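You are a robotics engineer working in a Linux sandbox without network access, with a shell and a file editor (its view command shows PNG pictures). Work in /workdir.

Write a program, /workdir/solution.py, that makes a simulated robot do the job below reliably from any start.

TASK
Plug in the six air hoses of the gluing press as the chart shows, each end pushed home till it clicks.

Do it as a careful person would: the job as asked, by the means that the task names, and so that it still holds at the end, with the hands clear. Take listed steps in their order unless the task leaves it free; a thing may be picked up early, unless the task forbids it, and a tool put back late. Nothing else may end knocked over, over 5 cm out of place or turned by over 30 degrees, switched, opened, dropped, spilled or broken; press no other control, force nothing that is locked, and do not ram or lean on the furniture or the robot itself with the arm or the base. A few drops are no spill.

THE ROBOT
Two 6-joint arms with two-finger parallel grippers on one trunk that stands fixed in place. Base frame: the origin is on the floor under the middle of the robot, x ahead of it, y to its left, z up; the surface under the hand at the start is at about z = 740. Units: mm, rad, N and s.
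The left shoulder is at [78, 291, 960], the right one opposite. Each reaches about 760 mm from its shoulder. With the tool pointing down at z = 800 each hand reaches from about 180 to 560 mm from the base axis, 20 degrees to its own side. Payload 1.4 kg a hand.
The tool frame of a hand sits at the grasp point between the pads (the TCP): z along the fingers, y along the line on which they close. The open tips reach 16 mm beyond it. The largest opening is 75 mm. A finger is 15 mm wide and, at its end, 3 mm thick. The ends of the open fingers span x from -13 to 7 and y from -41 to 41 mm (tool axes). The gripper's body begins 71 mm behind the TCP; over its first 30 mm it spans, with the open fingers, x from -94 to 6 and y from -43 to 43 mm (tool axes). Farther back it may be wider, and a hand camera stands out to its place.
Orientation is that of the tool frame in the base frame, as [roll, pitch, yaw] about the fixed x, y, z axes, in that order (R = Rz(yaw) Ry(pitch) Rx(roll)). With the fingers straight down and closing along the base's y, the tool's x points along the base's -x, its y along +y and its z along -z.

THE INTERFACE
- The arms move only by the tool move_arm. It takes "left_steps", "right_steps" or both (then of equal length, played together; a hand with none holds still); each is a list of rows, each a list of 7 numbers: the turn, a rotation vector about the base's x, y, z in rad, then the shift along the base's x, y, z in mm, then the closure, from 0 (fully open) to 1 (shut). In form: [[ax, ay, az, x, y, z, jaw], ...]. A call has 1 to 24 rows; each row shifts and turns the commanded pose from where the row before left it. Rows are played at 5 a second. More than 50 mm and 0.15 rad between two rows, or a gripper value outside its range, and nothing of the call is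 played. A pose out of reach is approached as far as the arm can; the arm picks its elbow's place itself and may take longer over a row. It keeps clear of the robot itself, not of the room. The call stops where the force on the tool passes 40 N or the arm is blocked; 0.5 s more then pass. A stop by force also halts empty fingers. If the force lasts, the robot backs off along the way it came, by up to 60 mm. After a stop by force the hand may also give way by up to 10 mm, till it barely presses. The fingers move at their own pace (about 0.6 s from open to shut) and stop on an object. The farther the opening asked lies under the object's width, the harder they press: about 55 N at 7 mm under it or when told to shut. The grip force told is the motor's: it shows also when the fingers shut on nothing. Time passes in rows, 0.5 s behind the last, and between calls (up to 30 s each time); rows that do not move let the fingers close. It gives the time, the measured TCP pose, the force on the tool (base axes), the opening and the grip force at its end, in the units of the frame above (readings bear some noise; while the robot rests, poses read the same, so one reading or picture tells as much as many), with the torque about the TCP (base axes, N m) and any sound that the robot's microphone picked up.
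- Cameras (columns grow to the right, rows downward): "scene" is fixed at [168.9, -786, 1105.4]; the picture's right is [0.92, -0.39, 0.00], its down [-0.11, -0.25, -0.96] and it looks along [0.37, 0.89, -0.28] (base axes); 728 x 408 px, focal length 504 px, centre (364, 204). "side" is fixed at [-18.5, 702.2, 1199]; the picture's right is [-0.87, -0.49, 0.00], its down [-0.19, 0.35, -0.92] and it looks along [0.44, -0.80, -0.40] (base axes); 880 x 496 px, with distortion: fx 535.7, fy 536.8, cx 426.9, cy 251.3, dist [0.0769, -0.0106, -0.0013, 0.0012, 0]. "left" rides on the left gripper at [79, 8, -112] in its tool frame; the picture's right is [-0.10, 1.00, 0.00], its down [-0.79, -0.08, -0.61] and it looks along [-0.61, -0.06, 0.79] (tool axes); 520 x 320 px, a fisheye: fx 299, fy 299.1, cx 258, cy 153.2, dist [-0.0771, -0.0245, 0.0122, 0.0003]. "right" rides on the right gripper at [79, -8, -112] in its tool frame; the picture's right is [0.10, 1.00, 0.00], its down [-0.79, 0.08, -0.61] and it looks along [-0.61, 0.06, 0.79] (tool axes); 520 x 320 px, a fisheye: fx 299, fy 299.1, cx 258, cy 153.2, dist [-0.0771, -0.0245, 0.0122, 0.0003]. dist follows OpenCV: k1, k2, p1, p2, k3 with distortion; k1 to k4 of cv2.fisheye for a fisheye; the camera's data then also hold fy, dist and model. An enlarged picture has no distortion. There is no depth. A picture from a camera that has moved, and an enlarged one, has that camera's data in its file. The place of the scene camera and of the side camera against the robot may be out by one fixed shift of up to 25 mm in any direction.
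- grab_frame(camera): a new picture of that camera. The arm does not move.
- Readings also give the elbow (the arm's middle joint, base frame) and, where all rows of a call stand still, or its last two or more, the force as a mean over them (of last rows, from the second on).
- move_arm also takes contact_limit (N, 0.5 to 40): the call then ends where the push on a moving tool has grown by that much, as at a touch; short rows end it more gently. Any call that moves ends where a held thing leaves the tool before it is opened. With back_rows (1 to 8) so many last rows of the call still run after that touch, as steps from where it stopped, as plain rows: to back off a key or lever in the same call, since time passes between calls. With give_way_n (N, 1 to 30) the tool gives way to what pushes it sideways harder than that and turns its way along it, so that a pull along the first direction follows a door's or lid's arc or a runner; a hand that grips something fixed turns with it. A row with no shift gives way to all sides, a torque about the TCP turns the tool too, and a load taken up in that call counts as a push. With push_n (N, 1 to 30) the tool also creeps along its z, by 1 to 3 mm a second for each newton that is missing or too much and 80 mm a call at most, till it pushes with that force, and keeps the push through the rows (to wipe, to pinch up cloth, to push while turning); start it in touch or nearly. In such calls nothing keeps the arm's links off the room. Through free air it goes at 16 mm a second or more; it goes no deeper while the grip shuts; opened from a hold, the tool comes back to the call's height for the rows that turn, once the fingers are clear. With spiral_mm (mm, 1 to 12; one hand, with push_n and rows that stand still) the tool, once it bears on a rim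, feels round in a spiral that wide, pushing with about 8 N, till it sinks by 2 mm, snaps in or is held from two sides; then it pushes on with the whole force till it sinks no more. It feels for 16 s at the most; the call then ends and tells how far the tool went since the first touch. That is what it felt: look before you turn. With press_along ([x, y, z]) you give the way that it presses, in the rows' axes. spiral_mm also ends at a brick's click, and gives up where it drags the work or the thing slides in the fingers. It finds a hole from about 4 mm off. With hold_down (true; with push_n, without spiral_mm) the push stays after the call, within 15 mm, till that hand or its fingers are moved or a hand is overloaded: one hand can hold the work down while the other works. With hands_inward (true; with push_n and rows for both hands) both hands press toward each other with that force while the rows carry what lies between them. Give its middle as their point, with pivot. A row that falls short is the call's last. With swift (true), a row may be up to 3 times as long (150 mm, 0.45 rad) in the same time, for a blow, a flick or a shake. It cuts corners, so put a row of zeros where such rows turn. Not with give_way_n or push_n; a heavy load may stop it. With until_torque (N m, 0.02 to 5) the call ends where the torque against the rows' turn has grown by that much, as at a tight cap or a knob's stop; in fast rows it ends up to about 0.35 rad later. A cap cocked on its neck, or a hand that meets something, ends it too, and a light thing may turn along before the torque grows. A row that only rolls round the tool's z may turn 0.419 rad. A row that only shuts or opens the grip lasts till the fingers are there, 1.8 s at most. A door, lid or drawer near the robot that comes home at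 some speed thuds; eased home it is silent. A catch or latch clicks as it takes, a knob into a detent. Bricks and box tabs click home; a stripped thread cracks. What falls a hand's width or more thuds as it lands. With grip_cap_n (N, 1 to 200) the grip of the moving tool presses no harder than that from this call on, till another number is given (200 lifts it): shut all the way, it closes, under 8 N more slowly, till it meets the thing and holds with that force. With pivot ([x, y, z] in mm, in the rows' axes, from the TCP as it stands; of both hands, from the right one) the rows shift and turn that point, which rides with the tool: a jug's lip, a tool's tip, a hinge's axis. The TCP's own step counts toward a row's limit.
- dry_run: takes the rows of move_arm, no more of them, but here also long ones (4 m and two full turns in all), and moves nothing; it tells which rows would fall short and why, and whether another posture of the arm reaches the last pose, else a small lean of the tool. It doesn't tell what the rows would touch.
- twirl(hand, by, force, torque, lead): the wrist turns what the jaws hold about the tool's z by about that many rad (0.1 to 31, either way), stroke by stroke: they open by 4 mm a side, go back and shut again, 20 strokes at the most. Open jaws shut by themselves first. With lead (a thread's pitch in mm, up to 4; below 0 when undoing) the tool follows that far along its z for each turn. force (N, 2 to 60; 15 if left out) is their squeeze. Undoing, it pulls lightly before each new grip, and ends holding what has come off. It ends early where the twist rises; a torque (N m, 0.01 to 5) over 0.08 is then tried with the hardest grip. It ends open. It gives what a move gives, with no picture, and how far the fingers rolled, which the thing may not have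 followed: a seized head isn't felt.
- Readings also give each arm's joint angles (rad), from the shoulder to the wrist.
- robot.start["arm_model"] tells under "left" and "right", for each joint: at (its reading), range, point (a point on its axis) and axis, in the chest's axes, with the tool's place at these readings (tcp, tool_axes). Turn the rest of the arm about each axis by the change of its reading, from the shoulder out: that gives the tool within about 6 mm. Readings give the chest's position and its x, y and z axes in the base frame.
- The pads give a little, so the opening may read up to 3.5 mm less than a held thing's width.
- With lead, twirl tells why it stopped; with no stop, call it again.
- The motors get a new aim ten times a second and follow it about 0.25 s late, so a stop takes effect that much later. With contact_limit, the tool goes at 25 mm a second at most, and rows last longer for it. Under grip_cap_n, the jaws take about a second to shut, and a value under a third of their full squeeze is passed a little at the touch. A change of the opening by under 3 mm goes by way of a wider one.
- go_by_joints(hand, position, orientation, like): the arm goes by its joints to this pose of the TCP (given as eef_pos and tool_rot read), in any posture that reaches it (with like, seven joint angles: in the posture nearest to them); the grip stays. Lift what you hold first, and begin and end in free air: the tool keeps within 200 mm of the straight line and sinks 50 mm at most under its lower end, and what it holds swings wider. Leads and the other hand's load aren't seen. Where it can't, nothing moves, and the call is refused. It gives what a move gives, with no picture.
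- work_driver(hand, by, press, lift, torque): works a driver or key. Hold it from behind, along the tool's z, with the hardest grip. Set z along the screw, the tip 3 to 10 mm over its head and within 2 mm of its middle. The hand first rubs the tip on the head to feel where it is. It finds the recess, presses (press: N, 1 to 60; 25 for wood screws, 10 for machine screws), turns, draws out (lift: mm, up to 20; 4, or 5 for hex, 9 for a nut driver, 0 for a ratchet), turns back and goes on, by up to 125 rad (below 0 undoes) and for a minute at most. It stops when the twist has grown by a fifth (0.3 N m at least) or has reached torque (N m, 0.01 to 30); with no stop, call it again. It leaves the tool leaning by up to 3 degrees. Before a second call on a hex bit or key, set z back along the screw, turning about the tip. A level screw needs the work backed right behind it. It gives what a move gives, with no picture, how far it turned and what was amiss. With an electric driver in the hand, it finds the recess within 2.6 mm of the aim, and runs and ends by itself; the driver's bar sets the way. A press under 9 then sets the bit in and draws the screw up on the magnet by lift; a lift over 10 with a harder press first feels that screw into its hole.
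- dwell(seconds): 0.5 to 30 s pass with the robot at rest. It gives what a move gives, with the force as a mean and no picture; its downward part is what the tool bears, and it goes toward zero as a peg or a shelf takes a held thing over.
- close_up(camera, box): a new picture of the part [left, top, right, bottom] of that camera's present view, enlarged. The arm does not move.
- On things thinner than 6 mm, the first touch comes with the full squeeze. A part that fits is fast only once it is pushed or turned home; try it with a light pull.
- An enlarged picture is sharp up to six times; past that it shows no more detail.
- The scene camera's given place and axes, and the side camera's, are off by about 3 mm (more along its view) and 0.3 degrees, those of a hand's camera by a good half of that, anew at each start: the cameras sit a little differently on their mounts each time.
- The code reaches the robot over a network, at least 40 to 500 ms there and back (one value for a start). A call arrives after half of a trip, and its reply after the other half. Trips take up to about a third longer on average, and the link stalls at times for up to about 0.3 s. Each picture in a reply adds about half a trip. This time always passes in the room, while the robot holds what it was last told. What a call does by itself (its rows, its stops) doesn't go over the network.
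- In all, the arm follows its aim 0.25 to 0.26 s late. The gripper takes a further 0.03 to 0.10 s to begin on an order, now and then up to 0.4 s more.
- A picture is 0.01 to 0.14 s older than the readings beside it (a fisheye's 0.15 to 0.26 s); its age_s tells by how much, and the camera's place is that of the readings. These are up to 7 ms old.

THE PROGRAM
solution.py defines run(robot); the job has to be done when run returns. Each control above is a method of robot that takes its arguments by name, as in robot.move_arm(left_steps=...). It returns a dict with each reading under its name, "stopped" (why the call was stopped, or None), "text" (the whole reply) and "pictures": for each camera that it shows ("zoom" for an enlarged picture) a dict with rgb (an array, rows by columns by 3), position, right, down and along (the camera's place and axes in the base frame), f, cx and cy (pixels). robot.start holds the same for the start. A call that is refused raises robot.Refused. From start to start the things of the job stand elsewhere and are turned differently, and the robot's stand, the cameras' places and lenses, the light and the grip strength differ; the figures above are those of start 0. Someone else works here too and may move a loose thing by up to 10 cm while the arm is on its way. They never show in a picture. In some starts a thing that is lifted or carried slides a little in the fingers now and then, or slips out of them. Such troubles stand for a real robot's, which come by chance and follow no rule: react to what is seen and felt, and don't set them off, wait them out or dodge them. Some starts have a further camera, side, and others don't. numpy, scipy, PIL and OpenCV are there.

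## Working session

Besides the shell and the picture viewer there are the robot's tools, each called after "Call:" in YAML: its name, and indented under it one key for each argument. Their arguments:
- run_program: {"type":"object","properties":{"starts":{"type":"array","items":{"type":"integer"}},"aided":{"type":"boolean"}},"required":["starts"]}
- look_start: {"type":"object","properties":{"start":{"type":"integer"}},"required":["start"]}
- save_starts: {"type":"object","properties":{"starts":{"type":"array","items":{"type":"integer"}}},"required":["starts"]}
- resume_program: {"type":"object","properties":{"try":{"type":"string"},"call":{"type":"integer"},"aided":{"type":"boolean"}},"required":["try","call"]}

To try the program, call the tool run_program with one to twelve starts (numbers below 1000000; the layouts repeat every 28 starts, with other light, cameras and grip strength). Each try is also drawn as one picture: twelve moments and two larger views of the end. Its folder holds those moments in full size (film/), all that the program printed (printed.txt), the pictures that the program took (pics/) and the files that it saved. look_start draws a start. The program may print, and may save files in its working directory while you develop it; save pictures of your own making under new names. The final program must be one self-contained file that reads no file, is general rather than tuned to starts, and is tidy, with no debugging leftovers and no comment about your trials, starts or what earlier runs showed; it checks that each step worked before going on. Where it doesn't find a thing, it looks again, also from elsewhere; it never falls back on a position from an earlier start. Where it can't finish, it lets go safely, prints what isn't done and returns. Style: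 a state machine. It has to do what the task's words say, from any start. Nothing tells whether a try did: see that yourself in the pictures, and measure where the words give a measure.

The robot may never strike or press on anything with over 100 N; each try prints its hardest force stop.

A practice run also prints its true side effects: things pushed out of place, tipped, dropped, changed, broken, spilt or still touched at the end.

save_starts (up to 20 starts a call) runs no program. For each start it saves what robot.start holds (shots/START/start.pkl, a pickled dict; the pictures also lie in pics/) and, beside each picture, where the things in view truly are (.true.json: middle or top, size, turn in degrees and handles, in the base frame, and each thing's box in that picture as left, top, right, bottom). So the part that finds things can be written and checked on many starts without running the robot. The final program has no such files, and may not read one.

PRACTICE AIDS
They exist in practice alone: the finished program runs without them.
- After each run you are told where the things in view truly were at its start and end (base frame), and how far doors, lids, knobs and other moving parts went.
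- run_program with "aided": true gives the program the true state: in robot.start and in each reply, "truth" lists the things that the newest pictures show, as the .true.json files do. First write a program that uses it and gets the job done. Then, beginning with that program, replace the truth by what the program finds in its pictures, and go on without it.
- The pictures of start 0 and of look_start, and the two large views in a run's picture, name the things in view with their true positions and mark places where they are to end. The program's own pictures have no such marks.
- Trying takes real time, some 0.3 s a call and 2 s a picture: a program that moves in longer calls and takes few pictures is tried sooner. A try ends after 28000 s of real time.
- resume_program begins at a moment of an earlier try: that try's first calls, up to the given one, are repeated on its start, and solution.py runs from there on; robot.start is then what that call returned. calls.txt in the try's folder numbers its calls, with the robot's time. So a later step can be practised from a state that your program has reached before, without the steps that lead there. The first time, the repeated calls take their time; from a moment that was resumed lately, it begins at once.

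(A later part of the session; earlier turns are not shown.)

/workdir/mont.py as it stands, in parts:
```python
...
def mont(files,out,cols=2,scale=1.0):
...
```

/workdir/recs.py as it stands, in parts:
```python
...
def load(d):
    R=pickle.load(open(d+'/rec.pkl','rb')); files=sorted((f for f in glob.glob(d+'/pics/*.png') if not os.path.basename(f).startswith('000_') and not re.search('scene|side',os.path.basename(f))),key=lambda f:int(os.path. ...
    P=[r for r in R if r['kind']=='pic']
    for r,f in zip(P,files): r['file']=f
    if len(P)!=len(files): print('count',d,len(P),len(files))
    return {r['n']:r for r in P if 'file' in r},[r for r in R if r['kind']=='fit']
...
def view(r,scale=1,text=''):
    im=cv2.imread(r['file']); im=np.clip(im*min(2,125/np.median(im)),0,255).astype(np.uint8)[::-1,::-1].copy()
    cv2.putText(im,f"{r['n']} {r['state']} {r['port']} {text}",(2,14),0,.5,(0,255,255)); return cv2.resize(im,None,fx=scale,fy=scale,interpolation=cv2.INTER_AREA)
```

```bash
cd /workdir && tail -32 runs/014_start79/log.txt | cut -c1-230; echo; tail -22 runs/014_start63/log.txt | cut -c1-230
```

```text
  found 456 yellow (-137.5 238.6 7.0 h19 p0) (-136.2 183.7 7.0 h32 p0) (-230.2 139.7 7.0 h11 p0) (-205.5 216.9 7.0 h6 p0) [-138 239 7 h19 t90] [-138 184 7 h31 t90]
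  fit 457 yellow (-137.5 238.6 7.0 h19 p0) -> (-137.2 238.7 7.0 h19 p0) [182  88  90  48   7] [-138 239 7 h19 t90] [-138 184 7 h31 t90]
  fit 457 yellow (-163.1 229.9 7.0 h-161 p0) -> (-161.2 229.8 7.0 h-158 p0) [149  92  79  36  15] [-138 239 7 h19 t90] [-138 184 7 h31 t90]
  clutter [0, 29, 0]
  fit 458 yellow (-136.2 183.7 7.0 h32 p0) -> (-135.6 183.6 7.0 h32 p0) [164  67  76  47   5] [-138 239 7 h19 t90] [-138 184 7 h31 t90]
  fit 458 yellow (-159.1 169.5 7.0 h-148 p0) -> (-157.1 170.7 7.0 h-149 p0) [139  74  51  40   6] [-138 239 7 h19 t90] [-138 184 7 h31 t90]
  clutter [222, 181, 217]
  fit 459 yellow (-230.2 139.7 7.0 h11 p0) -> (-228.9 141.3 7.0 h13 p0) [71 31 36 21 10] [-138 239 7 h19 t90] [-138 184 7 h31 t90]
  fit 459 yellow (-256.7 134.5 7.0 h-169 p0) -> (-257.2 130.8 7.0 h-152 p0) [67 31 34 22 12] [-138 239 7 h19 t90] [-138 184 7 h31 t90]
  fit 460 yellow (-205.5 216.9 7.0 h6 p0) -> (-202.5 217.8 7.0 h5 p0) [66 27 34 20  6] [-138 239 7 h19 t90] [-138 184 7 h31 t90]
  fit 460 yellow (-232.3 213.8 7.0 h-174 p0) -> (-229.5 206.7 7.0 h-172 p0) [56 25 29 19  9] [-138 239 7 h19 t90] [-138 184 7 h31 t90]
PLAN valve 5 yellow try 1 t=631 n=460 
   461 636s l 8 [  -0.9    1.8    0.    -6.4 -203.5   -1.8] at [-238.9  199.6  187.5] F [-0.2  0.2  0.3] gap 74.6  
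  look 463 left sighted True offset [-0.  -0.  -0.  -0.   0.2 -0.1]
HOVER valve 5 yellow try 1 t=637 n=463 (-18.0, np.float64(0.7), 0, '(-137.2 238.7 7.0 h19 p0)', array([-205.,   49.]))
   464 640s l 8 [   4.5  -32.6   19.5   59.    23.6 -114.5] at [-177.2  223.1   70.4] F [-0.2 -0.3  1.6] gap 35.7  
  look 466 left sighted True offset [ 0.1 -0.  -0.1 -0.2 -0.1 -0.1]
  fit 467 yellow (-137.2 238.7 7.0 h19 p0) -> (-136.2 239.0 7.0 h19 p0) [184  89  71  54   7] [-138 239 7 h19 t90] [-138 184 7 h31 t90]
PICK_UP valve 5 yellow try 1 t=641 n=467 
   468 643s l 3 [  0.2  -0.1   0.1  17.3   7.5 -37.1] at [-159.2  231.9   33.9] F [-0.1 -0.9  1.5] gap 23.6  
   469 646s l 12 [  0.   0.   0.   0.   0. -24.] at [-160.6  233.3   15.2] F [-0.3 -1.5  2.8] gap 23.4  stopped in row 11 (left hand): the force on the tool changed by as much as was asked; the 
   470 647s l 1 [0. 0. 0. 0. 0. 0.] at [-161.2  232.1   15.6] F [ 0.4  0.2 -0.2] gap 14.5  
   471 649s l 6 [ -0.2   0.2   0.  -29.2 -10.7  34.6] at [-189.8  222.5   48.7] F [ 1.   1.3 -1.6] gap 14.5  
DRAW_CLEAR valve 5 yellow try 1 t=649 n=471 
   472 670s l 16 [  2.7 -55.5 -17.9  49.    6.3 484.6] at [-130.8  221.8  523.4] F [0.7 0.4 1.7] gap 14.5  
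   473 673s l 13 [  -1.3    0.9   -0.2  -34.4 -172.4   -1.6] at [-163.8   49.   525.8] F [-0.1  3.1 -1.5] gap 14.5  
   476 678s l 40 [   0.1   49.4   -2.    57.9 -155.6 -400.2] at [-170.4   41.9  457.7] F [ 0.1  1.  -1.7] gap 14.5  
CARRY valve 5 yellow try 1 t=678 n=476 
   477 680s l 24 [   0.8   47.9   -2.   105.  -106.5 -412.3] at [-170.4   41.9  457.7] F [-0.3  1.1 -0.8] gap 14.5  
LINE_UP valve 5 yellow try 1 t=680 n=477 
   478 680s l 13 [   0.9   47.9   -1.9  121.2 -106.4 -419.1] at [-170.3   41.8  457.8] F [ 0.6  2.1 -0.9] gap 14.5  
END open ['left clamp shut', 'valve 5', 'right clamp shut'] {'vacuum in': 1, 'valve 6': 1, 'valve 3': 1, 'valve 1': 1, 'regulator out': 1, 'left clamp open': 2, 'valve 4': 1, 'right clamp open': 1, 'valve 2': 1, 'left clamp shut':

PLAN valve 5 yellow try 2 t=611 n=422 
   423 619s l 11 [   0.3    3.     0.7  -48.1 -302.8    0.2] at [-238.3   -2.2  185.7] F [-1.4  2.1 -0.4] gap 75.0  
  look 425 left sighted True offset [ 0.  -0.1  0.1 -0.3 -0.4 -0.2]
HOVER valve 5 yellow try 2 t=620 n=425 (-18.0, np.float64(0.7), 0, '(-72.4 308.3 7.0 h5 p0)', array([-160.,    4.]))
   426 624s l 12 [   2.8  -36.6    5.6  121.5  310.4 -116.5] at [-117.1  304.5   69.2] F [-0.3 -0.3  1.2] gap 35.9  
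  look 428 left sighted True offset [ 0.  -0.2 -0.1 -0.6  0.5 -0.7]
  fit 429 yellow (-72.4 308.3 7.0 h5 p0) -> (-69.8 308.0 7.0 h5 p0) [166  90  44  50   3] [-109 282 7 h-20 t90] [-74 308 8 h5 t85]
PICK_UP valve 5 yellow try 2 t=625 n=429 
   430 628s l 4 [  0.1  -0.6  -1.3  22.4   0.9 -37.2] at [-95.8 306.9  30.9] F [-0.7 -0.5  1.8] gap 23.7  
   431 630s l 10 [  0.   0.   0.   0.   0. -20.] at [-96.  306.5  17.1] F [-0.7  0.2  4.1] gap 23.7  stopped in row 9 (left hand): the force on the tool changed by as much as was asked; the c
   432 632s l 1 [0. 0. 0. 0. 0. 0.] at [-94.6 305.7  17.8] F [-1.8 -0.3  0.6] gap 14.6  
   433 633s l 6 [ -0.    0.    0.  -29.9  -3.3  34.9] at [-126.1  303.7   51. ] F [ 0.7  0.2 -2.3] gap 14.6  
DRAW_CLEAR valve 5 yellow try 2 t=633 n=433 
   434 653s l 16 [  1.9 -54.7  -4.6  -6.7  -0.  476.7] at [-129.4  304.4  524. ] F [-1.2  0.5 -1.8] gap 14.6  
   435 658s l 22 [  -0.8   -0.3    0.3   17.1 -300.4    0.8] at [-118.9    3.4  523.7] F [-0.4  2.6 -2.7] gap 14.6  
   438 670s l 36 [  -1.5   51.4    0.1    6.3  -99.9 -400.5] at [-111.   -95.7  132.6] F [-1.1  3.9 -0.2] gap 14.6  
CARRY valve 5 yellow try 2 t=670 n=438 
   439 672s l 7 [ -0.1   6.1  -1.1  40.8  39.3 -80.7] at [-69.4 -57.8  52.6] F [-0.3 -0.6  1.1] gap 14.6  
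LINE_UP valve 5 yellow try 2 t=672 n=439 
   440 673s l 1 [ 0.  -0.1 -0.  15.8  1.1 -8.6] at [-55.7 -56.4  41. ] F [-3.4  2.9  2.1] gap 14.6  
  look 442 left sighted True offset [-0.5  0.2  0.3  0.6  0.5  1.1]
END open ['valve 5', 'right clamp shut'] {'vacuum in': 1, 'valve 6': 1, 'valve 3': 1, 'valve 1': 1, 'regulator out': 1, 'left clamp open': 1, 'valve 4': 1, 'right clamp open': 1, 'valve 2': 2, 'left clamp shut': 1, 'valve 5': 2}
```

View /workdir/runs/014_start79/film.png

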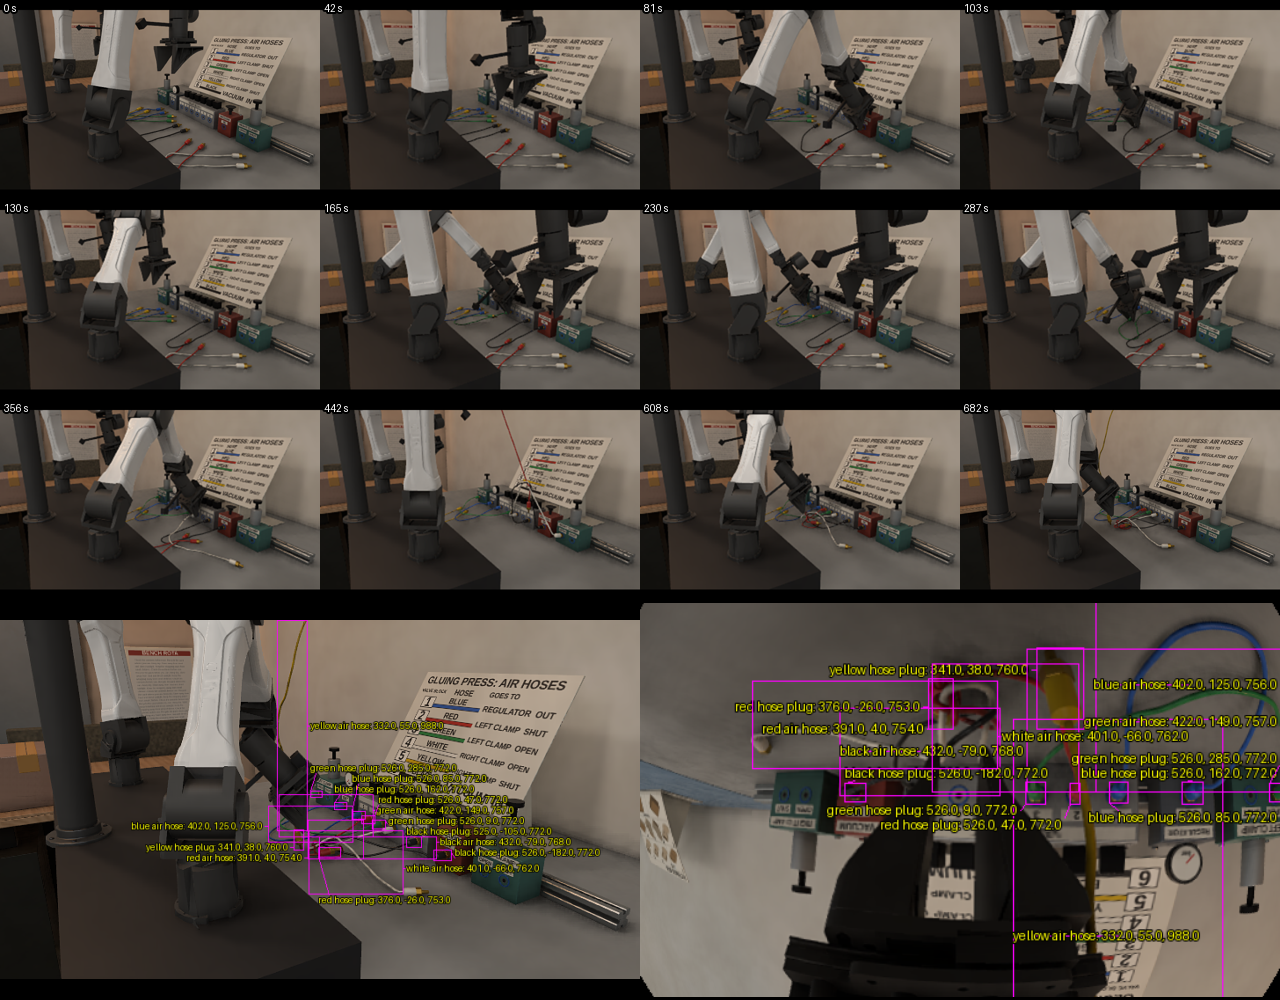

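```bash
cd /workdir && ls runs/014_start79; sed -n '473,481p' runs/014_start79/calls.txt | cut -c1-700; grep -n -A40 "^DRAW_CLEAR valve 2" runs/014_start79/log.txt | cut -c1-260 | head -24
```

```text
calls.txt
film
film.png
log.txt
pics
printed.txt
rec.pkl
solution.py
473 673.0 s move_arm
474 675.6 s dwell
475 677.6 s move_arm
476 678.4 s move_arm
477 679.5 s move_arm
478 680.3 s move_arm
479 681.4 s dwell
480 681.5 s grab_frame
404:DRAW_CLEAR valve 2 red try 1 t=418 n=313 
405-   314 439s r 17 [  7.6 -51.8 -42.    9.3  -5.5 480.3] at [-132.4 -150.   501.7] F [ 1.  -1.6 -8.5] gap 14.4  
406-   315 442s r 12 [  4.2  -3.5  -0.5  13.7 152.2  22.5] at [-116.2  -10.6  509. ] F [  2.5  -9.4 -16.7] gap 14.4  
407-   318 452s r 34 [   7.5   47.2    7.4   12.3  118.5 -383.5] at [-114.   108.2  168. ] F [-0.2 -0.3  1.2] gap 14.4  
408-CARRY valve 2 red try 1 t=452 n=318 
409-   319 455s r 10 [ -10.5   11.6    6.2   48.5  -50.7 -121.4] at [-67.8  57.7  52. ] F [0.3 1.3 0.9] gap 14.4  
410-LINE_UP valve 2 red try 1 t=455 n=319 
411-   320 456s r 1 [ -0.4   0.2   0.2  15.7  -1.  -10.6] at [-52.2  58.2  40.5] F [-3.8 -3.6  1.4] gap 14.4  
412-  look 322 right sighted True offset [ 0.   0.  -0.   0.1 -0.   0.2]
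413-  fit 323 red (-28.6 60.1 32.3 h0 p-0) -> (-26.6 61.5 32.6 h-0 p2) [160  67  33  59  15] [-47 61 33 h181 t91] [-115 -208 9 h151 t72]
414-PUSH valve 2 red try 1 t=457 n=323 
415-   324 458s r 2 [-0.6 -0.2 -0.3  4.5 -4.1  0.6] at [-48.2  57.6  40.8] F [-2.  -1.7  1.4] gap 14.4  
416-   325 460s r 2 [-0.1 -0.2 -0.1  4.5 -1.2  0.4] at [-43.7  56.   40.7] F [-1.8 -0.3  0.9] gap 14.4  
417-   326 460s r 2 [ 0.  -0.1 -0.1  4.5 -0.3  0.4] at [-39.8  55.3  40.7] F [-2.3 -2.   0.6] gap 14.4  
418-   327 462s r 2 [ 0.  -0.  -0.   4.5  0.   0.4] at [-35.2  54.3  40.8] F [-2.8 -2.1  0.5] gap 14.4  
419-   328 463s r 2 [0.2 0.  0.  4.5 1.  0.7] at [-33.4  55.2  39.3] F [-2.3 -2.8  0.3] gap 14.4  
420-   329 464s r 2 [ 0.1 -0.4 -0.   4.4  0.2  2.1] at [-31.9  54.7  39.8] F [-4.1 -2.2 -0.2] gap 14.4  
421-   330 465s r 2 [ 0.2 -0.9 -0.2  4.2  0.6  1.7] at [-30.4  54.8  40.2] F [-2.1  2.   1.9] gap 14.4  
422-   331 466s r 2 [ 0.4 -0.7 -0.4  4.3  0.6  1.3] at [-29.4  54.5  39.8] F [-7.1 -2.1  1.5] gap 14.4  
423-   332 467s r 2 [ 0.5 -0.9 -0.2  4.2  0.8  1.8] at [-26.8  54.7  40.3] F [-4.7  0.1  0.3] gap 14.4  
424-   333 468s r 2 [ 0.4 -0.6 -0.1  4.3  0.6  1.2] at [-25.7  54.3  39.7] F [-9.4 -3.5  3. ] gap 14.4  
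425-   334 469s r 2 [ 0.6 -0.5 -0.1  4.4  1.   1.8] at [-24.7  53.7  39.8] F [-12.5  -2.8   4.3] gap 14.4  
426-   335 470s r 2 [ 0.7 -0.6 -0.1  4.3  1.5  1.7] at [-23.5  53.4  39.8] F [-14.2  -4.8   5.7] gap 14.4  
427-   336 471s r 2 [ 0.5 -1.  -0.2  4.2  1.8  1.8] at [-21.   53.7  39.6] F [-11.4  -3.8   5.3] gap 14.4  
```

```bash
cd /workdir && for s in 58 61 63 68 74 76 78 79; do echo == $s; awk '/^DRAW_CLEAR/{p=1;print;next} /^[A-Z]/{p=0} p' runs/014_start$s/log.txt | sed 's/stopped in row/STOP/; s/: the force on the tool changed by as much as was asked.*//' | cut -c1-170; done
```

```text
== 58
DRAW_CLEAR valve 2 red try 1 t=465 n=354 
   355 484s r 16 [  1.6 -54.2 -20.9 -14.3   1.1 471.4] at [-130.3 -227.3  520.5] F [1.1 0.1 1.1] gap 14.6  
   356 488s r 17 [ -1.2  -1.5  -0.4  12.1 231.3   6.1] at [-120.1    4.8  528.3] F [-1.4 -2.  -2.4] gap 14.6  
   359 499s r 34 [   0.8   50.4   -1.6    4.8   87.3 -399.1] at [-110.6   95.5  135.4] F [0.8 1.6 0.2] gap 14.6  
DRAW_CLEAR valve 5 yellow try 1 t=586 n=427 
   428 607s l 16 [ -0.3 -53.8  30.1 104.1   1.6 468.5] at [-131.4  299.2  523.4] F [-1.3  0.4 -2.2] gap 14.5  
   429 612s l 22 [   2.9   -2.    -0.2   12.4 -295.6    5.2] at [-117.9    4.4  524. ] F [-1.5  2.  -2.2] gap 14.5  
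   432 622s l 34 [  -0.9   48.6    3.1   -0.1  -90.6 -390.1] at [-111.3  -96.5  133.6] F [-0.7  1.   0.5] gap 14.5  
== 61
DRAW_CLEAR valve 2 red try 1 t=412 n=332 
   333 432s r 16 [  0.6 -54.8 -14.7 -23.7  -1.7 481. ] at [-132.  -154.7  523.9] F [ 0.  -0.5 -1.6] gap 14.5  
   334 435s r 12 [  0.2  -0.3  -0.   15.8 158.7   0.1] at [-119.5    5.3  525.6] F [-0.7 -2.8 -1.8] gap 14.5  
   337 446s r 35 [   1.    52.4    0.4    8.8   94.  -405.4] at [-109.3   96.3  134.7] F [-1.2 -2.5  0.6] gap 14.5  
DRAW_CLEAR valve 5 yellow try 1 t=532 n=408 
   409 552s l 16 [ -1.8 -54.2  12.   14.    1.1 481.2] at [-130.9  274.   522.7] F [-0.6  0.  -1.1] gap 14.3  
   410 556s l 20 [  -1.5    0.4   -0.1   11.3 -269.     0. ] at [-119.1    6.7  527.4] F [-1.2  1.6 -2.9] gap 14.3  
   413 567s l 35 [  -0.7   48.1   -2.    14.5 -112.5 -397.8] at [-109.7  -94.   132.1] F [-0.6  0.7  0.8] gap 14.3  
== 63
DRAW_CLEAR valve 2 red try 2 t=449 n=317 
   318 469s r 16 [  1.1 -54.4 -11.5   5.2   0.1 473.3] at [-129.1  -97.1  525. ] F [-0.8 -0.5 -1.7] gap 14.5  
   319 471s r 8 [ -0.4  -0.5  -0.1   9.9 100.8   0.2] at [-120.3    4.   524.5] F [-1.4 -3.4 -2.2] gap 14.5  
   322 482s r 34 [   1.    48.9    0.2   11.    93.2 -394.7] at [-110.2   95.1  132. ] F [0.  1.3 0.8] gap 14.5  
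DRAW_CLEAR valve 5 yellow try 2 t=633 n=433 
   434 653s l 16 [  1.9 -54.7  -4.6  -6.7  -0.  476.7] at [-129.4  304.4  524. ] F [-1.2  0.5 -1.8] gap 14.6  
   435 658s l 22 [  -0.8   -0.3    0.3   17.1 -300.4    0.8] at [-118.9    3.4  523.7] F [-0.4  2.6 -2.7] gap 14.6  
   438 670s l 36 [  -1.5   51.4    0.1    6.3  -99.9 -400.5] at [-111.   -95.7  132.6] F [-1.1  3.9 -0.2] gap 14.6  
== 68
DRAW_CLEAR valve 2 red try 1 t=587 n=431 
   432 594s r 16 [ -2.9 -55.9  27.5 -36.1  -3.8 481.7] at [-123.6 -165.2  180.4] F [ 0.9 -0.9 -7. ] gap 14.6  STOP 6 (right hand)
   433 595s r 2 [ -0.   -0.    0.    0.1   0.  -40.1] at [-118.7 -162.   148.3] F [-0.2 -0.3  0.8] gap 14.6  
   434 600s r 13 [  1.9 -46.7   0.  -16.8   4.9 381.1] at [-128.4 -163.   207.5] F [ 1.5 -0.1 -3.5] gap 14.6  STOP 4 (right hand)
   435 601s r 2 [ -0.   -0.    0.    0.1   0.  -40.1] at [-122.7 -159.7  175.3] F [ 0.2 -0.6  1. ] gap 14.6  
   436 604s r 12 [  1.9 -42.4  -0.8 -12.3   2.6 353.6] at [-129.8 -164.1  207.8] F [ 0.9  0.3 -4.7] gap 14.6  STOP 3 (right hand)
   437 605s r 2 [ -0.   -0.    0.    0.1   0.  -40.1] at [-123.3 -160.2  175.5] F [ 1.2 -0.2  0.6] gap 14.6  
   438 609s r 12 [  2.3 -42.6  -1.2 -11.7   3.1 353.4] at [-130.1 -164.6  208.5] F [ 1.1 -0.2 -4.9] gap 14.6  STOP 3 (right hand)
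   439 610s r 2 [ -0.   -0.    0.    0.1   0.  -40.1] at [-123.9 -161.   177.1] F [ 0.2 -0.3  1.8] gap 14.6  
DRAW_CLEAR valve 2 red try 2 t=639 n=460 
   461 660s r 16 [  3.4 -53.6 -23.3  19.1  -2.  477.8] at [-129.4 -181.7  523.6] F [-0.6 -1.  -0.8] gap 12.9  
   462 663s r 14 [  1.1   0.1  -0.3   9.5 186.   -0.7] at [-120.     2.3  524. ] F [-0.4 -1.4 -1. ] gap 12.9  
   465 674s r 35 [   0.    50.2    1.2   11.5   99.9 -400.2] at [-109.3   96.6  132. ] F [-1.3 -2.3  0.9] gap 12.9  
DRAW_CLEAR valve 5 yellow try 2 t=801 n=560 
   561 821s l 16 [  0.5 -54.6  -2.3  -0.4  -1.  478.7] at [-129.3  373.7  522.8] F [ 1.3 -0.8  1.8] gap 14.6  
   563 828s l 27 [  -1.9    0.2    0.     9.8 -370.2    0.1] at [-119.2    3.5  527.1] F [-1.6  2.2 -2.3] gap 14.6  
   566 839s l 35 [  -0.4   48.1   -0.8   13.3 -104.6 -397.9] at [-111.1  -95.4  132.5] F [-0.4 -1.2  0.5] gap 14.6  
== 74
DRAW_CLEAR valve 2 red try 1 t=384 n=308 
   309 391s r 15 [ -0.5 -54.4  -1.4  29.5   5.8 468.4] at [-128.8 -165.4  169.2] F [ 3.4 -0.5 -4.8] gap 14.6  STOP 5 (right hand)
   310 392s r 2 [  0.    0.    0.   -0.2  -0.1 -40.1] at [-125.6 -163.4  134.9] F [-0.2  0.7  0.8] gap 14.6  
   311 395s r 12 [  0.2 -47.6   0.9   6.4   7.1 385.8] at [-125.5 -165.6  171.7] F [ 2.4  0.5 -3.1] gap 14.6  STOP 2 (right hand)
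   312 396s r 2 [  0.    0.    0.   -0.2  -0.1 -40.1] at [-123.7 -164.7  136. ] F [-0.4 -0.4  1.1] gap 14.6  
   313 400s r 12 [  0.3 -46.8   0.7   4.5   8.3 384.9] at [-122.6 -164.8  175. ] F [ 2.9  1.5 -3.9] gap 14.6  STOP 2 (right hand)
   314 401s r 2 [  0.    0.    0.   -0.2  -0.1 -40.1] at [-119.6 -163.3  140. ] F [ 0.5 -0.1  1.6] gap 14.6  
   315 404s r 12 [  0.5 -46.5   0.7   0.3   6.8 381. ] at [-122.4 -163.5  175.6] F [ 2.6  0.3 -3.6] gap 14.6  STOP 2 (right hand)
   316 405s r 2 [  0.    0.    0.   -0.2  -0.1 -40.1] at [-118.9 -162.   141.1] F [-0.3 -0.6  0.8] gap 14.6  
DRAW_CLEAR valve 2 red try 3 t=444 n=350 
   351 464s r 15 [ -1.  -53.8  21.8  43.    8.  467.7] at [-129.6 -137.2  522.9] F [-0.1  0.8  0.7] gap 14.3  
   352 467s r 11 [ -0.8  -1.   -0.    8.9 141.8   3.2] at [-119.7    3.3  525.9] F [-2.  -1.9 -3. ] gap 14.3  
   355 477s r 34 [  -0.1   48.6   -2.7    2.6   83.1 -392.4] at [-110.9   96.6  132.6] F [-2.7 -2.9  1.2] gap 14.3  
DRAW_CLEAR valve 5 yellow try 1 t=819 n=673 
   674 840s l 17 [ -6.3 -55.2  36.3  46.7  -3.8 482.7] at [-130.4  340.7  525.4] F [-1.5 -0.7 -2. ] gap 14.4  
   676 846s l 25 [  -2.5    0.9    0.2  -41.5 -346.6   -5.3] at [-165.7   -3.7  523.8] F [-1.2  3.3 -3.9] gap 14.4  
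   679 856s l 36 [   0.6   47.1   -1.8   59.6 -101.  -394.3] at [-108.6  -96.5  132.2] F [-1.6  4.1  0.3] gap 14.4  
== 76
DRAW_CLEAR valve 2 red try 2 t=530 n=371 
   372 550s r 16 [  0.7 -55.1  -4.5  -3.   -5.1 479.7] at [-129.4 -132.4  523.8] F [1.5 0.4 0.9] gap 14.4  
   373 553s r 10 [  0.7   0.1   0.   11.8 135.7   0.6] at [-120.4    2.9  525.6] F [-1.2 -2.2 -2. ] gap 14.4  
   376 564s r 35 [   0.4   50.5    1.6   15.1  101.1 -401.5] at [-107.9   97.7  133.7] F [-1.3 -2.1  0. ] gap 14.4  
DRAW_CLEAR valve 5 yellow try 1 t=674 n=456 
   457 694s l 17 [  5.4 -54.4 -41.6 -51.8  -1.3 482.9] at [-129.1  299.8  524.7] F [-1.4 -0.3 -3.1] gap 14.5  
   458 699s l 22 [   0.2   -0.6   -0.1   11.2 -297.4   -1. ] at [-119.4    5.3  526.2] F [-1.7  3.  -1.8] gap 14.5  
   461 711s l 35 [  -1.    50.1    0.1    8.8 -101.6 -402.4] at [-111.6  -97.1  133.5] F [-2.2  3.4 -0.1] gap 14.5  
== 78
DRAW_CLEAR valve 2 red try 1 t=386 n=319 
   320 405s r 15 [ -1.3 -53.3  14.  -40.2   0.1 472.1] at [-128.8 -109.3  522.4] F [ 0.7 -0.5  0.2] gap 14.2  
   321 408s r 9 [  0.1  -0.1   0.1   9.  113.1   2.8] at [-121.4    6.1  525.4] F [-1.  -1.9 -2.9] gap 14.2  
   324 418s r 34 [   0.4   47.5    0.3   14.    91.6 -391.8] at [-107.9   98.1  136.3] F [-0.4 -1.6  1.3] gap 14.2  
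DRAW_CLEAR valve 5 yellow try 1 t=529 n=416 
   417 550s l 16 [  2.1 -55.5  -4.   46.6   2.5 479.2] at [-128.4  290.4  520.4] F [-0.9  0.3 -0.9] gap 14.8  
   418 554s l 21 [  -1.9    0.2    0.    15.5 -286.3    2.4] at [-123.7    1.5  526.4] F [-0.4  2.1 -1.8] gap 14.8  
   421 565s l 36 [  -1.2   52.7   -1.2   13.5 -103.3 -406.4] at [-108.9  -96.7  134.4] F [-0.7  0.2  0.2] gap 14.8  
== 79
DRAW_CLEAR valve 2 red try 1 t=418 n=313 
   314 439s r 17 [  7.6 -51.8 -42.    9.3  -5.5 480.3] at [-132.4 -150.   501.7] F [ 1.  -1.6 -8.5] gap 14.4  
   315 442s r 12 [  4.2  -3.5  -0.5  13.7 152.2  22.5] at [-116.2  -10.6  509. ] F [  2.5  -9.4 -16.7] gap 14.4  
   318 452s r 34 [   7.5   47.2    7.4   12.3  118.5 -383.5] at [-114.   108.2  168. ] F [-0.2 -0.3  1.2] gap 14.4  
DRAW_CLEAR valve 5 yellow try 1 t=649 n=471 
   472 670s l 16 [  2.7 -55.5 -17.9  49.    6.3 484.6] at [-130.8  221.8  523.4] F [0.7 0.4 1.7] gap 14.5  
   473 673s l 13 [  -1.3    0.9   -0.2  -34.4 -172.4   -1.6] at [-163.8   49.   525.8] F [-0.1  3.1 -1.5] gap 14.5  
   476 678s l 40 [   0.1   49.4   -2.    57.9 -155.6 -400.2] at [-170.4   41.9  457.7] F [ 0.1  1.  -1.7] gap 14.5  
```

```bash
cd /workdir && cat v_find.py mont.py; ls runs/014_start68/film | head -30; ls runs/014_start68/pics | wc -l; ls runs/014_start68/pics | head -20
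```

```text
from recs import *
d=sys.argv[1]; P,F=load(d); lo,hi=(int(v) for v in sys.argv[2:4]) if len(sys.argv)>3 else (0,9999)
ims=[view(r,float(os.environ.get('S',.8))) for n,r in P.items() if lo<=n<=hi and not r['zoom'] and r['state'] in os.environ.get('ST','find_plug plan_relay inspect').split()]
mont(ims[::int(os.environ.get('E',1))][:16],'tmp/a.png',4,1)
import sys,cv2,numpy as np
def mont(files,out,cols=2,scale=1.0):
    ims=[cv2.imread(f) if isinstance(f,str) else f for f in files]
    ims=[cv2.resize(i,None,fx=scale,fy=scale,interpolation=cv2.INTER_CUBIC if scale>1 else cv2.INTER_AREA) for i in ims if i is not None]
    h=max(i.shape[0] for i in ims); w=max(i.shape[1] for i in ims)
    rows=(len(ims)+cols-1)//cols
    M=np.zeros((rows*h,cols*w,3),np.uint8)
    for k,i in enumerate(ims):
        M[k//cols*h:k//cols*h+i.shape[0],k%cols*w:k%cols*w+i.shape[1]]=i
    cv2.imwrite(out,M)
if __name__=='__main__':
    mont(sys.argv[4:],sys.argv[1],int(sys.argv[2]),float(sys.argv[3]))
00_0s.png
01_57s.png
02_92s.png
03_149s.png
04_212s.png
05_296s.png
06_409s.png
07_564s.png
08_732s.png
09_912s.png
10_1072s.png
11_1241s.png
472
000_left.json
000_left.png
000_right.json
000_right.png
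000_scene.json
000_scene.png
000_side.json
000_side.png
005_left.json
005_left.png
009_left.json
009_left.png
014_right.json
014_right.png
018_right.json
018_right.png
022_right.json
022_right.png
023_zoom.json
023_zoom.png
```

```bash
cd /workdir && S=1.25 ST="find_plug plan_relay inspect plan" python3 - <<'E'
import os
from recs import *
ims=[]
for d,lo,hi in (('runs/014_start68',415,460),('runs/014_start74',292,350),('runs/014_start79',297,400)):
    P,F=load(d)
    L=[view(r,1.0,d[-2:]) for n,r in P.items() if lo<=n<=hi and not r['zoom'] and r['state'] in 'find_plug plan_relay'.split()]
    print(len(L)); ims+=(L+[L[0]*0]*3)[:3]
mont(ims,'tmp/a.png',3,1)
E
```

```text
2
3
count runs/014_start79 117 118
13
```

View /workdir/tmp/a.png

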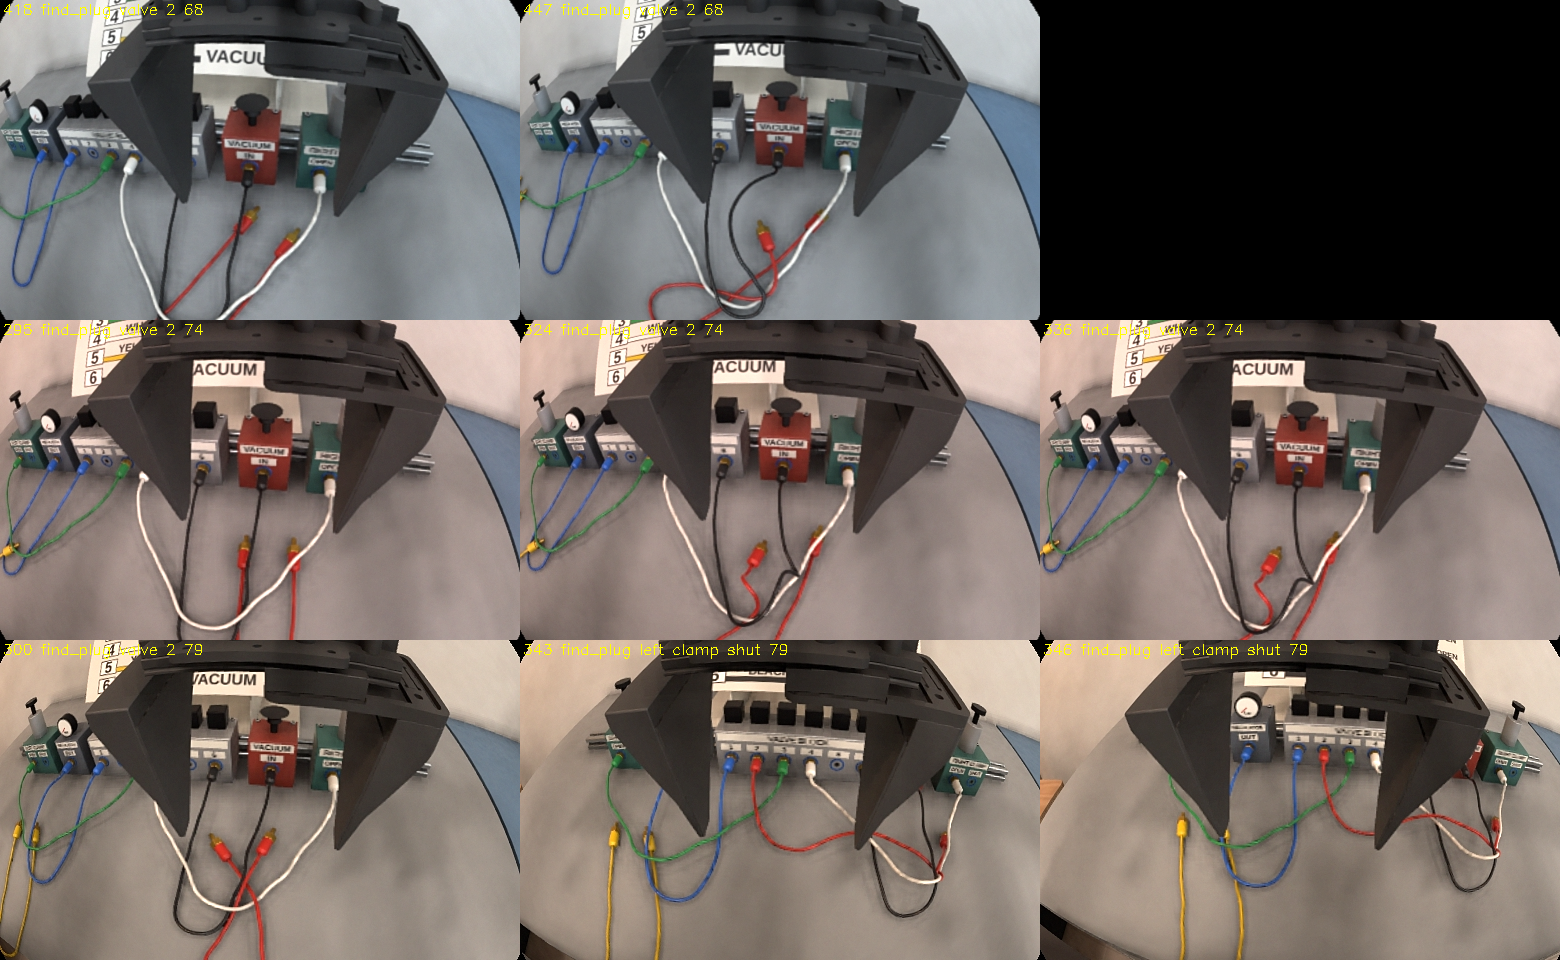

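```bash
cd /workdir && grep -n "^FIND_PLUG right clamp shut" runs/014_start78/log.txt | head -5; awk '/^FIND_PLUG right clamp shut yellow try 4/{p=1} /^TAKE_ANEW right clamp shut yellow try 4/{p=0} p' runs/014_start78/log.txt | sed 's/stopped in row/STOP/; s/: the force on the tool changed by as much as was asked.*//' | cut -c1-170 | head -48
S=1.25 python3 - <<'E'
import os
from recs import *
P,F=load('runs/014_start78')
L=[view(r,1.0) for n,r in P.items() if 440<=n<=620 and not r['zoom']]
print(len(L)); mont(L[:9],'tmp/a.png',3,1)
E
```

```text
555:FIND_PLUG right clamp shut yellow try 1 t=586 n=442 
596:FIND_PLUG right clamp shut yellow try 2 t=628 n=473 
631:FIND_PLUG right clamp shut yellow try 3 t=662 n=499 
669:FIND_PLUG right clamp shut yellow try 4 t=697 n=527 
772:FIND_PLUG right clamp shut yellow try 5 t=787 n=616 
FIND_PLUG right clamp shut yellow try 4 t=697 n=527 
   528 699s r 7 [  0.4  34.9   0.2 -52.8   0.1 106.2] at [-233.1 -337.7  186.6] F [-0.8 -0.2 -0.5] gap 74.3  
  look 530 right sighted True offset [-0.1 -0.4 -0.  -1.   0.4 -0.9]
  found 530 yellow (-139.7 -348.0 7.0 h-39 p0) (-156.3 -173.3 7.0 h-64 p0) [-142 -348 7 h-38 t90] [-2 -57 32 h0 t90]
  fit 531 yellow (-139.7 -348.0 7.0 h-39 p0) -> (-138.7 -348.1 7.0 h-38 p0) [175  88  74  48   5] [-142 -348 7 h-38 t90] [-2 -57 32 h0 t90]
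  fit 531 yellow (-160.8 -331.1 7.0 h141 p0) -> (-160.4 -331.7 7.0 h143 p0) [150  88  83  36  16] [-142 -348 7 h-38 t90] [-2 -57 32 h0 t90]
  clutter [0, 0, 9]
  fit 532 yellow (-156.3 -173.3 7.0 h-64 p0) -> (-156.6 -175.4 7.0 h-67 p0) [102  45  37  36  23] [-142 -348 7 h-38 t90] [-2 -57 32 h0 t90]
  fit 532 yellow (-168.2 -149.1 7.0 h116 p0) -> (-167.9 -145.5 7.0 h107 p0) [106  38  66  33  22] [-142 -348 7 h-38 t90] [-2 -57 32 h0 t90]
  clutter [118, 102, 39]
PLAN right clamp shut yellow try 4 t=700 n=532 
HOVER right clamp shut yellow try 4 t=700 n=532 (-18.0, np.float64(0.7), 0, '(-138.7 -348.1 7.0 h-38 p0)', None)
   533 704s r 9 [ -12.2  -33.8  -37.7   58.8   15.4 -117.3] at [-174.7 -319.2   71.6] F [-0.6  1.   2.4] gap 35.5  
  look 535 right sighted True offset [-0.2 -0.1 -0.1 -0.1  1.2 -0.2]
  fit 536 yellow (-138.7 -348.1 7.0 h-38 p0) -> (-139.5 -348.6 7.0 h-38 p0) [181  88  72  52   7] [-142 -348 7 h-38 t90] [-2 -57 32 h0 t90]
PICK_UP right clamp shut yellow try 4 t=706 n=536 
   537 708s r 4 [ -0.5  -0.5  -0.2  14.5 -14.1 -37.6] at [-158.9 -333.8   32.8] F [-0.1  0.   1.7] gap 23.6  
   538 710s r 11 [  0.   0.   0.   0.   0. -22.] at [-159.8 -335.6   16.5] F [-0.5  0.5  3.3] gap 23.6  STOP 9 (right hand)
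   539 711s r 1 [0. 0. 0. 0. 0. 0.] at [-159.  -335.3   16.7] F [-0.2  1.6  2.3] gap 14.6  
   540 712s r 4 [ -0.   -0.1   0.  -23.1  18.5  34.3] at [-182.  -315.7   51.2] F [ 0.3 -0.2 -2.3] gap 14.6  
CARRY right clamp shut yellow try 4 t=712 n=540 
   541 715s r 9 [  0.2   1.1  37.9 114.3  20.7  -2.4] at [ -70.5 -296.3   51.7] F [0.8 0.2 0.5] gap 14.6  
LINE_UP right clamp shut yellow try 4 t=715 n=541 
   542 715s r 1 [-0.   0.   0.7 17.9  1.3 -8.9] at [ -53.  -294.2   41.2] F [-1.8 -0.4  1.1] gap 14.6  
  look 544 right sighted True offset [ 0.1 -0.   0.   0.1 -0.9 -0.1]
  fit 545 yellow (-29.3 -296.6 31.2 h-1 p-0) -> (-26.9 -296.2 23.6 h-2 p-17) [193  93  99  59  26] [-32 -298 32 h-2 t90] [-2 -57 32 h0 t90]
PUSH right clamp shut yellow try 4 t=716 n=545 
   546 718s r 2 [ 0.2 -0.   0.5  4.5  1.3 10.2] at [ -47.2 -295.6   50.8] F [ 0.2  0.1 -1.2] gap 14.6  
   547 719s r 2 [ 0.1  0.  -0.1  4.5  0.4  0.8] at [ -41.9 -296.5   53.1] F [-3.2  1.   0.7] gap 14.6  
   548 720s r 2 [ 0.1  0.2 -0.1  4.6  0.9 -0.4] at [ -37.1 -295.    52.8] F [-2.  -0.5  0. ] gap 14.6  
   549 721s r 2 [ 0.1  0.1 -0.3  4.6  0.1 -0.4] at [ -35.1 -293.6   50.9] F [-2.7 -1.7  0.1] gap 14.6  
   550 722s r 2 [ 0.  -0.5 -0.1  4.3 -1.2  1.3] at [ -34.8 -295.    50.4] F [-4.8 -0.3  1.4] gap 14.6  
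   551 723s r 2 [-0.1 -1.1  0.   4.1  0.1  1.8] at [ -34.7 -295.7   50.2] F [-1.9 -0.3  1.8] gap 14.6  
   552 724s r 2 [-0.1 -0.8  0.1  4.2  0.7  2. ] at [ -34.3 -295.7   50.5] F [-6.5 -0.2  1.5] gap 14.6  
   553 725s r 2 [-0.1 -1.2  0.1  4.1  0.7  1.7] at [ -34.1 -293.6   49.3] F [-2.4 -0.2  1. ] gap 14.6  
   554 726s r 2 [ 0.1 -0.7  0.   4.2 -1.1  2.8] at [ -33.6 -295.4   49.2] F [-8.2  0.1  1.5] gap 14.6  
   555 727s r 2 [ 0.  -1.2  0.1  4.1  0.4  2.9] at [ -33.5 -295.1   49.1] F [-7.8  0.2  2.1] gap 14.6  
   556 728s r 2 [-0.  -1.1 -0.1  4.1  0.2  2.9] at [ -33.3 -294.    48.9] F [-8.1  1.   2.7] gap 14.6  
   557 728s r 2 [ 0.1 -1.1 -0.2  4.1 -0.8  3.1] at [ -32.7 -295.3   49.5] F [-11.2   0.7   1.9] gap 14.6  
   558 730s r 2 [ 0.  -1.2  0.1  4.1  0.4  2.6] at [ -32.9 -294.2   48.8] F [-10.9  -0.2   3.8] gap 14.6  
   559 730s r 2 [ 0.  -1.1 -0.1  4.1 -0.6  3.2] at [ -32.3 -295.6   48.3] F [-12.4   0.7   5.4] gap 14.6  
   560 732s r 2 [-0.  -1.  -0.   4.1  0.6  3.7] at [ -31.9 -294.4   48.7] F [-13.9   0.2   4.1] gap 14.6  
   561 733s r 4 [ -0.3  11.7   0.7 -42.5  -0.3 -30.4] at [ -34.8 -294.7   47.4] F [ 0.   0.3 -0.4] gap 14.6  
   562 734s r 3 [  0.    0.   -0.  -22.1   0.   -0. ] at [ -54.7 -293.8   47. ] F [ 2.2  0.1 -2.1] gap 14.6  
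LINE_UP right clamp shut yellow try 4 t=734 n=562 
   563 735s r 1 [ 0.  -1.3 -0.4  2.  -1.2 -4.3] at [ -52.3 -295.1   44.7] F [1.3 0.4 1.5] gap 14.6  
  look 565 right sighted True offset [-0.  -0.  -0.2  0.2  0.5 -0.5]
  fit 566 yellow (-29.2 -293.4 35.2 h0 p0) -> (-26.5 -293.1 27.6 h-0 p-16) [194  93 100  61  29] [-32 -295 36 h0 t90] [-2 -57 32 h0 t90]
20
```

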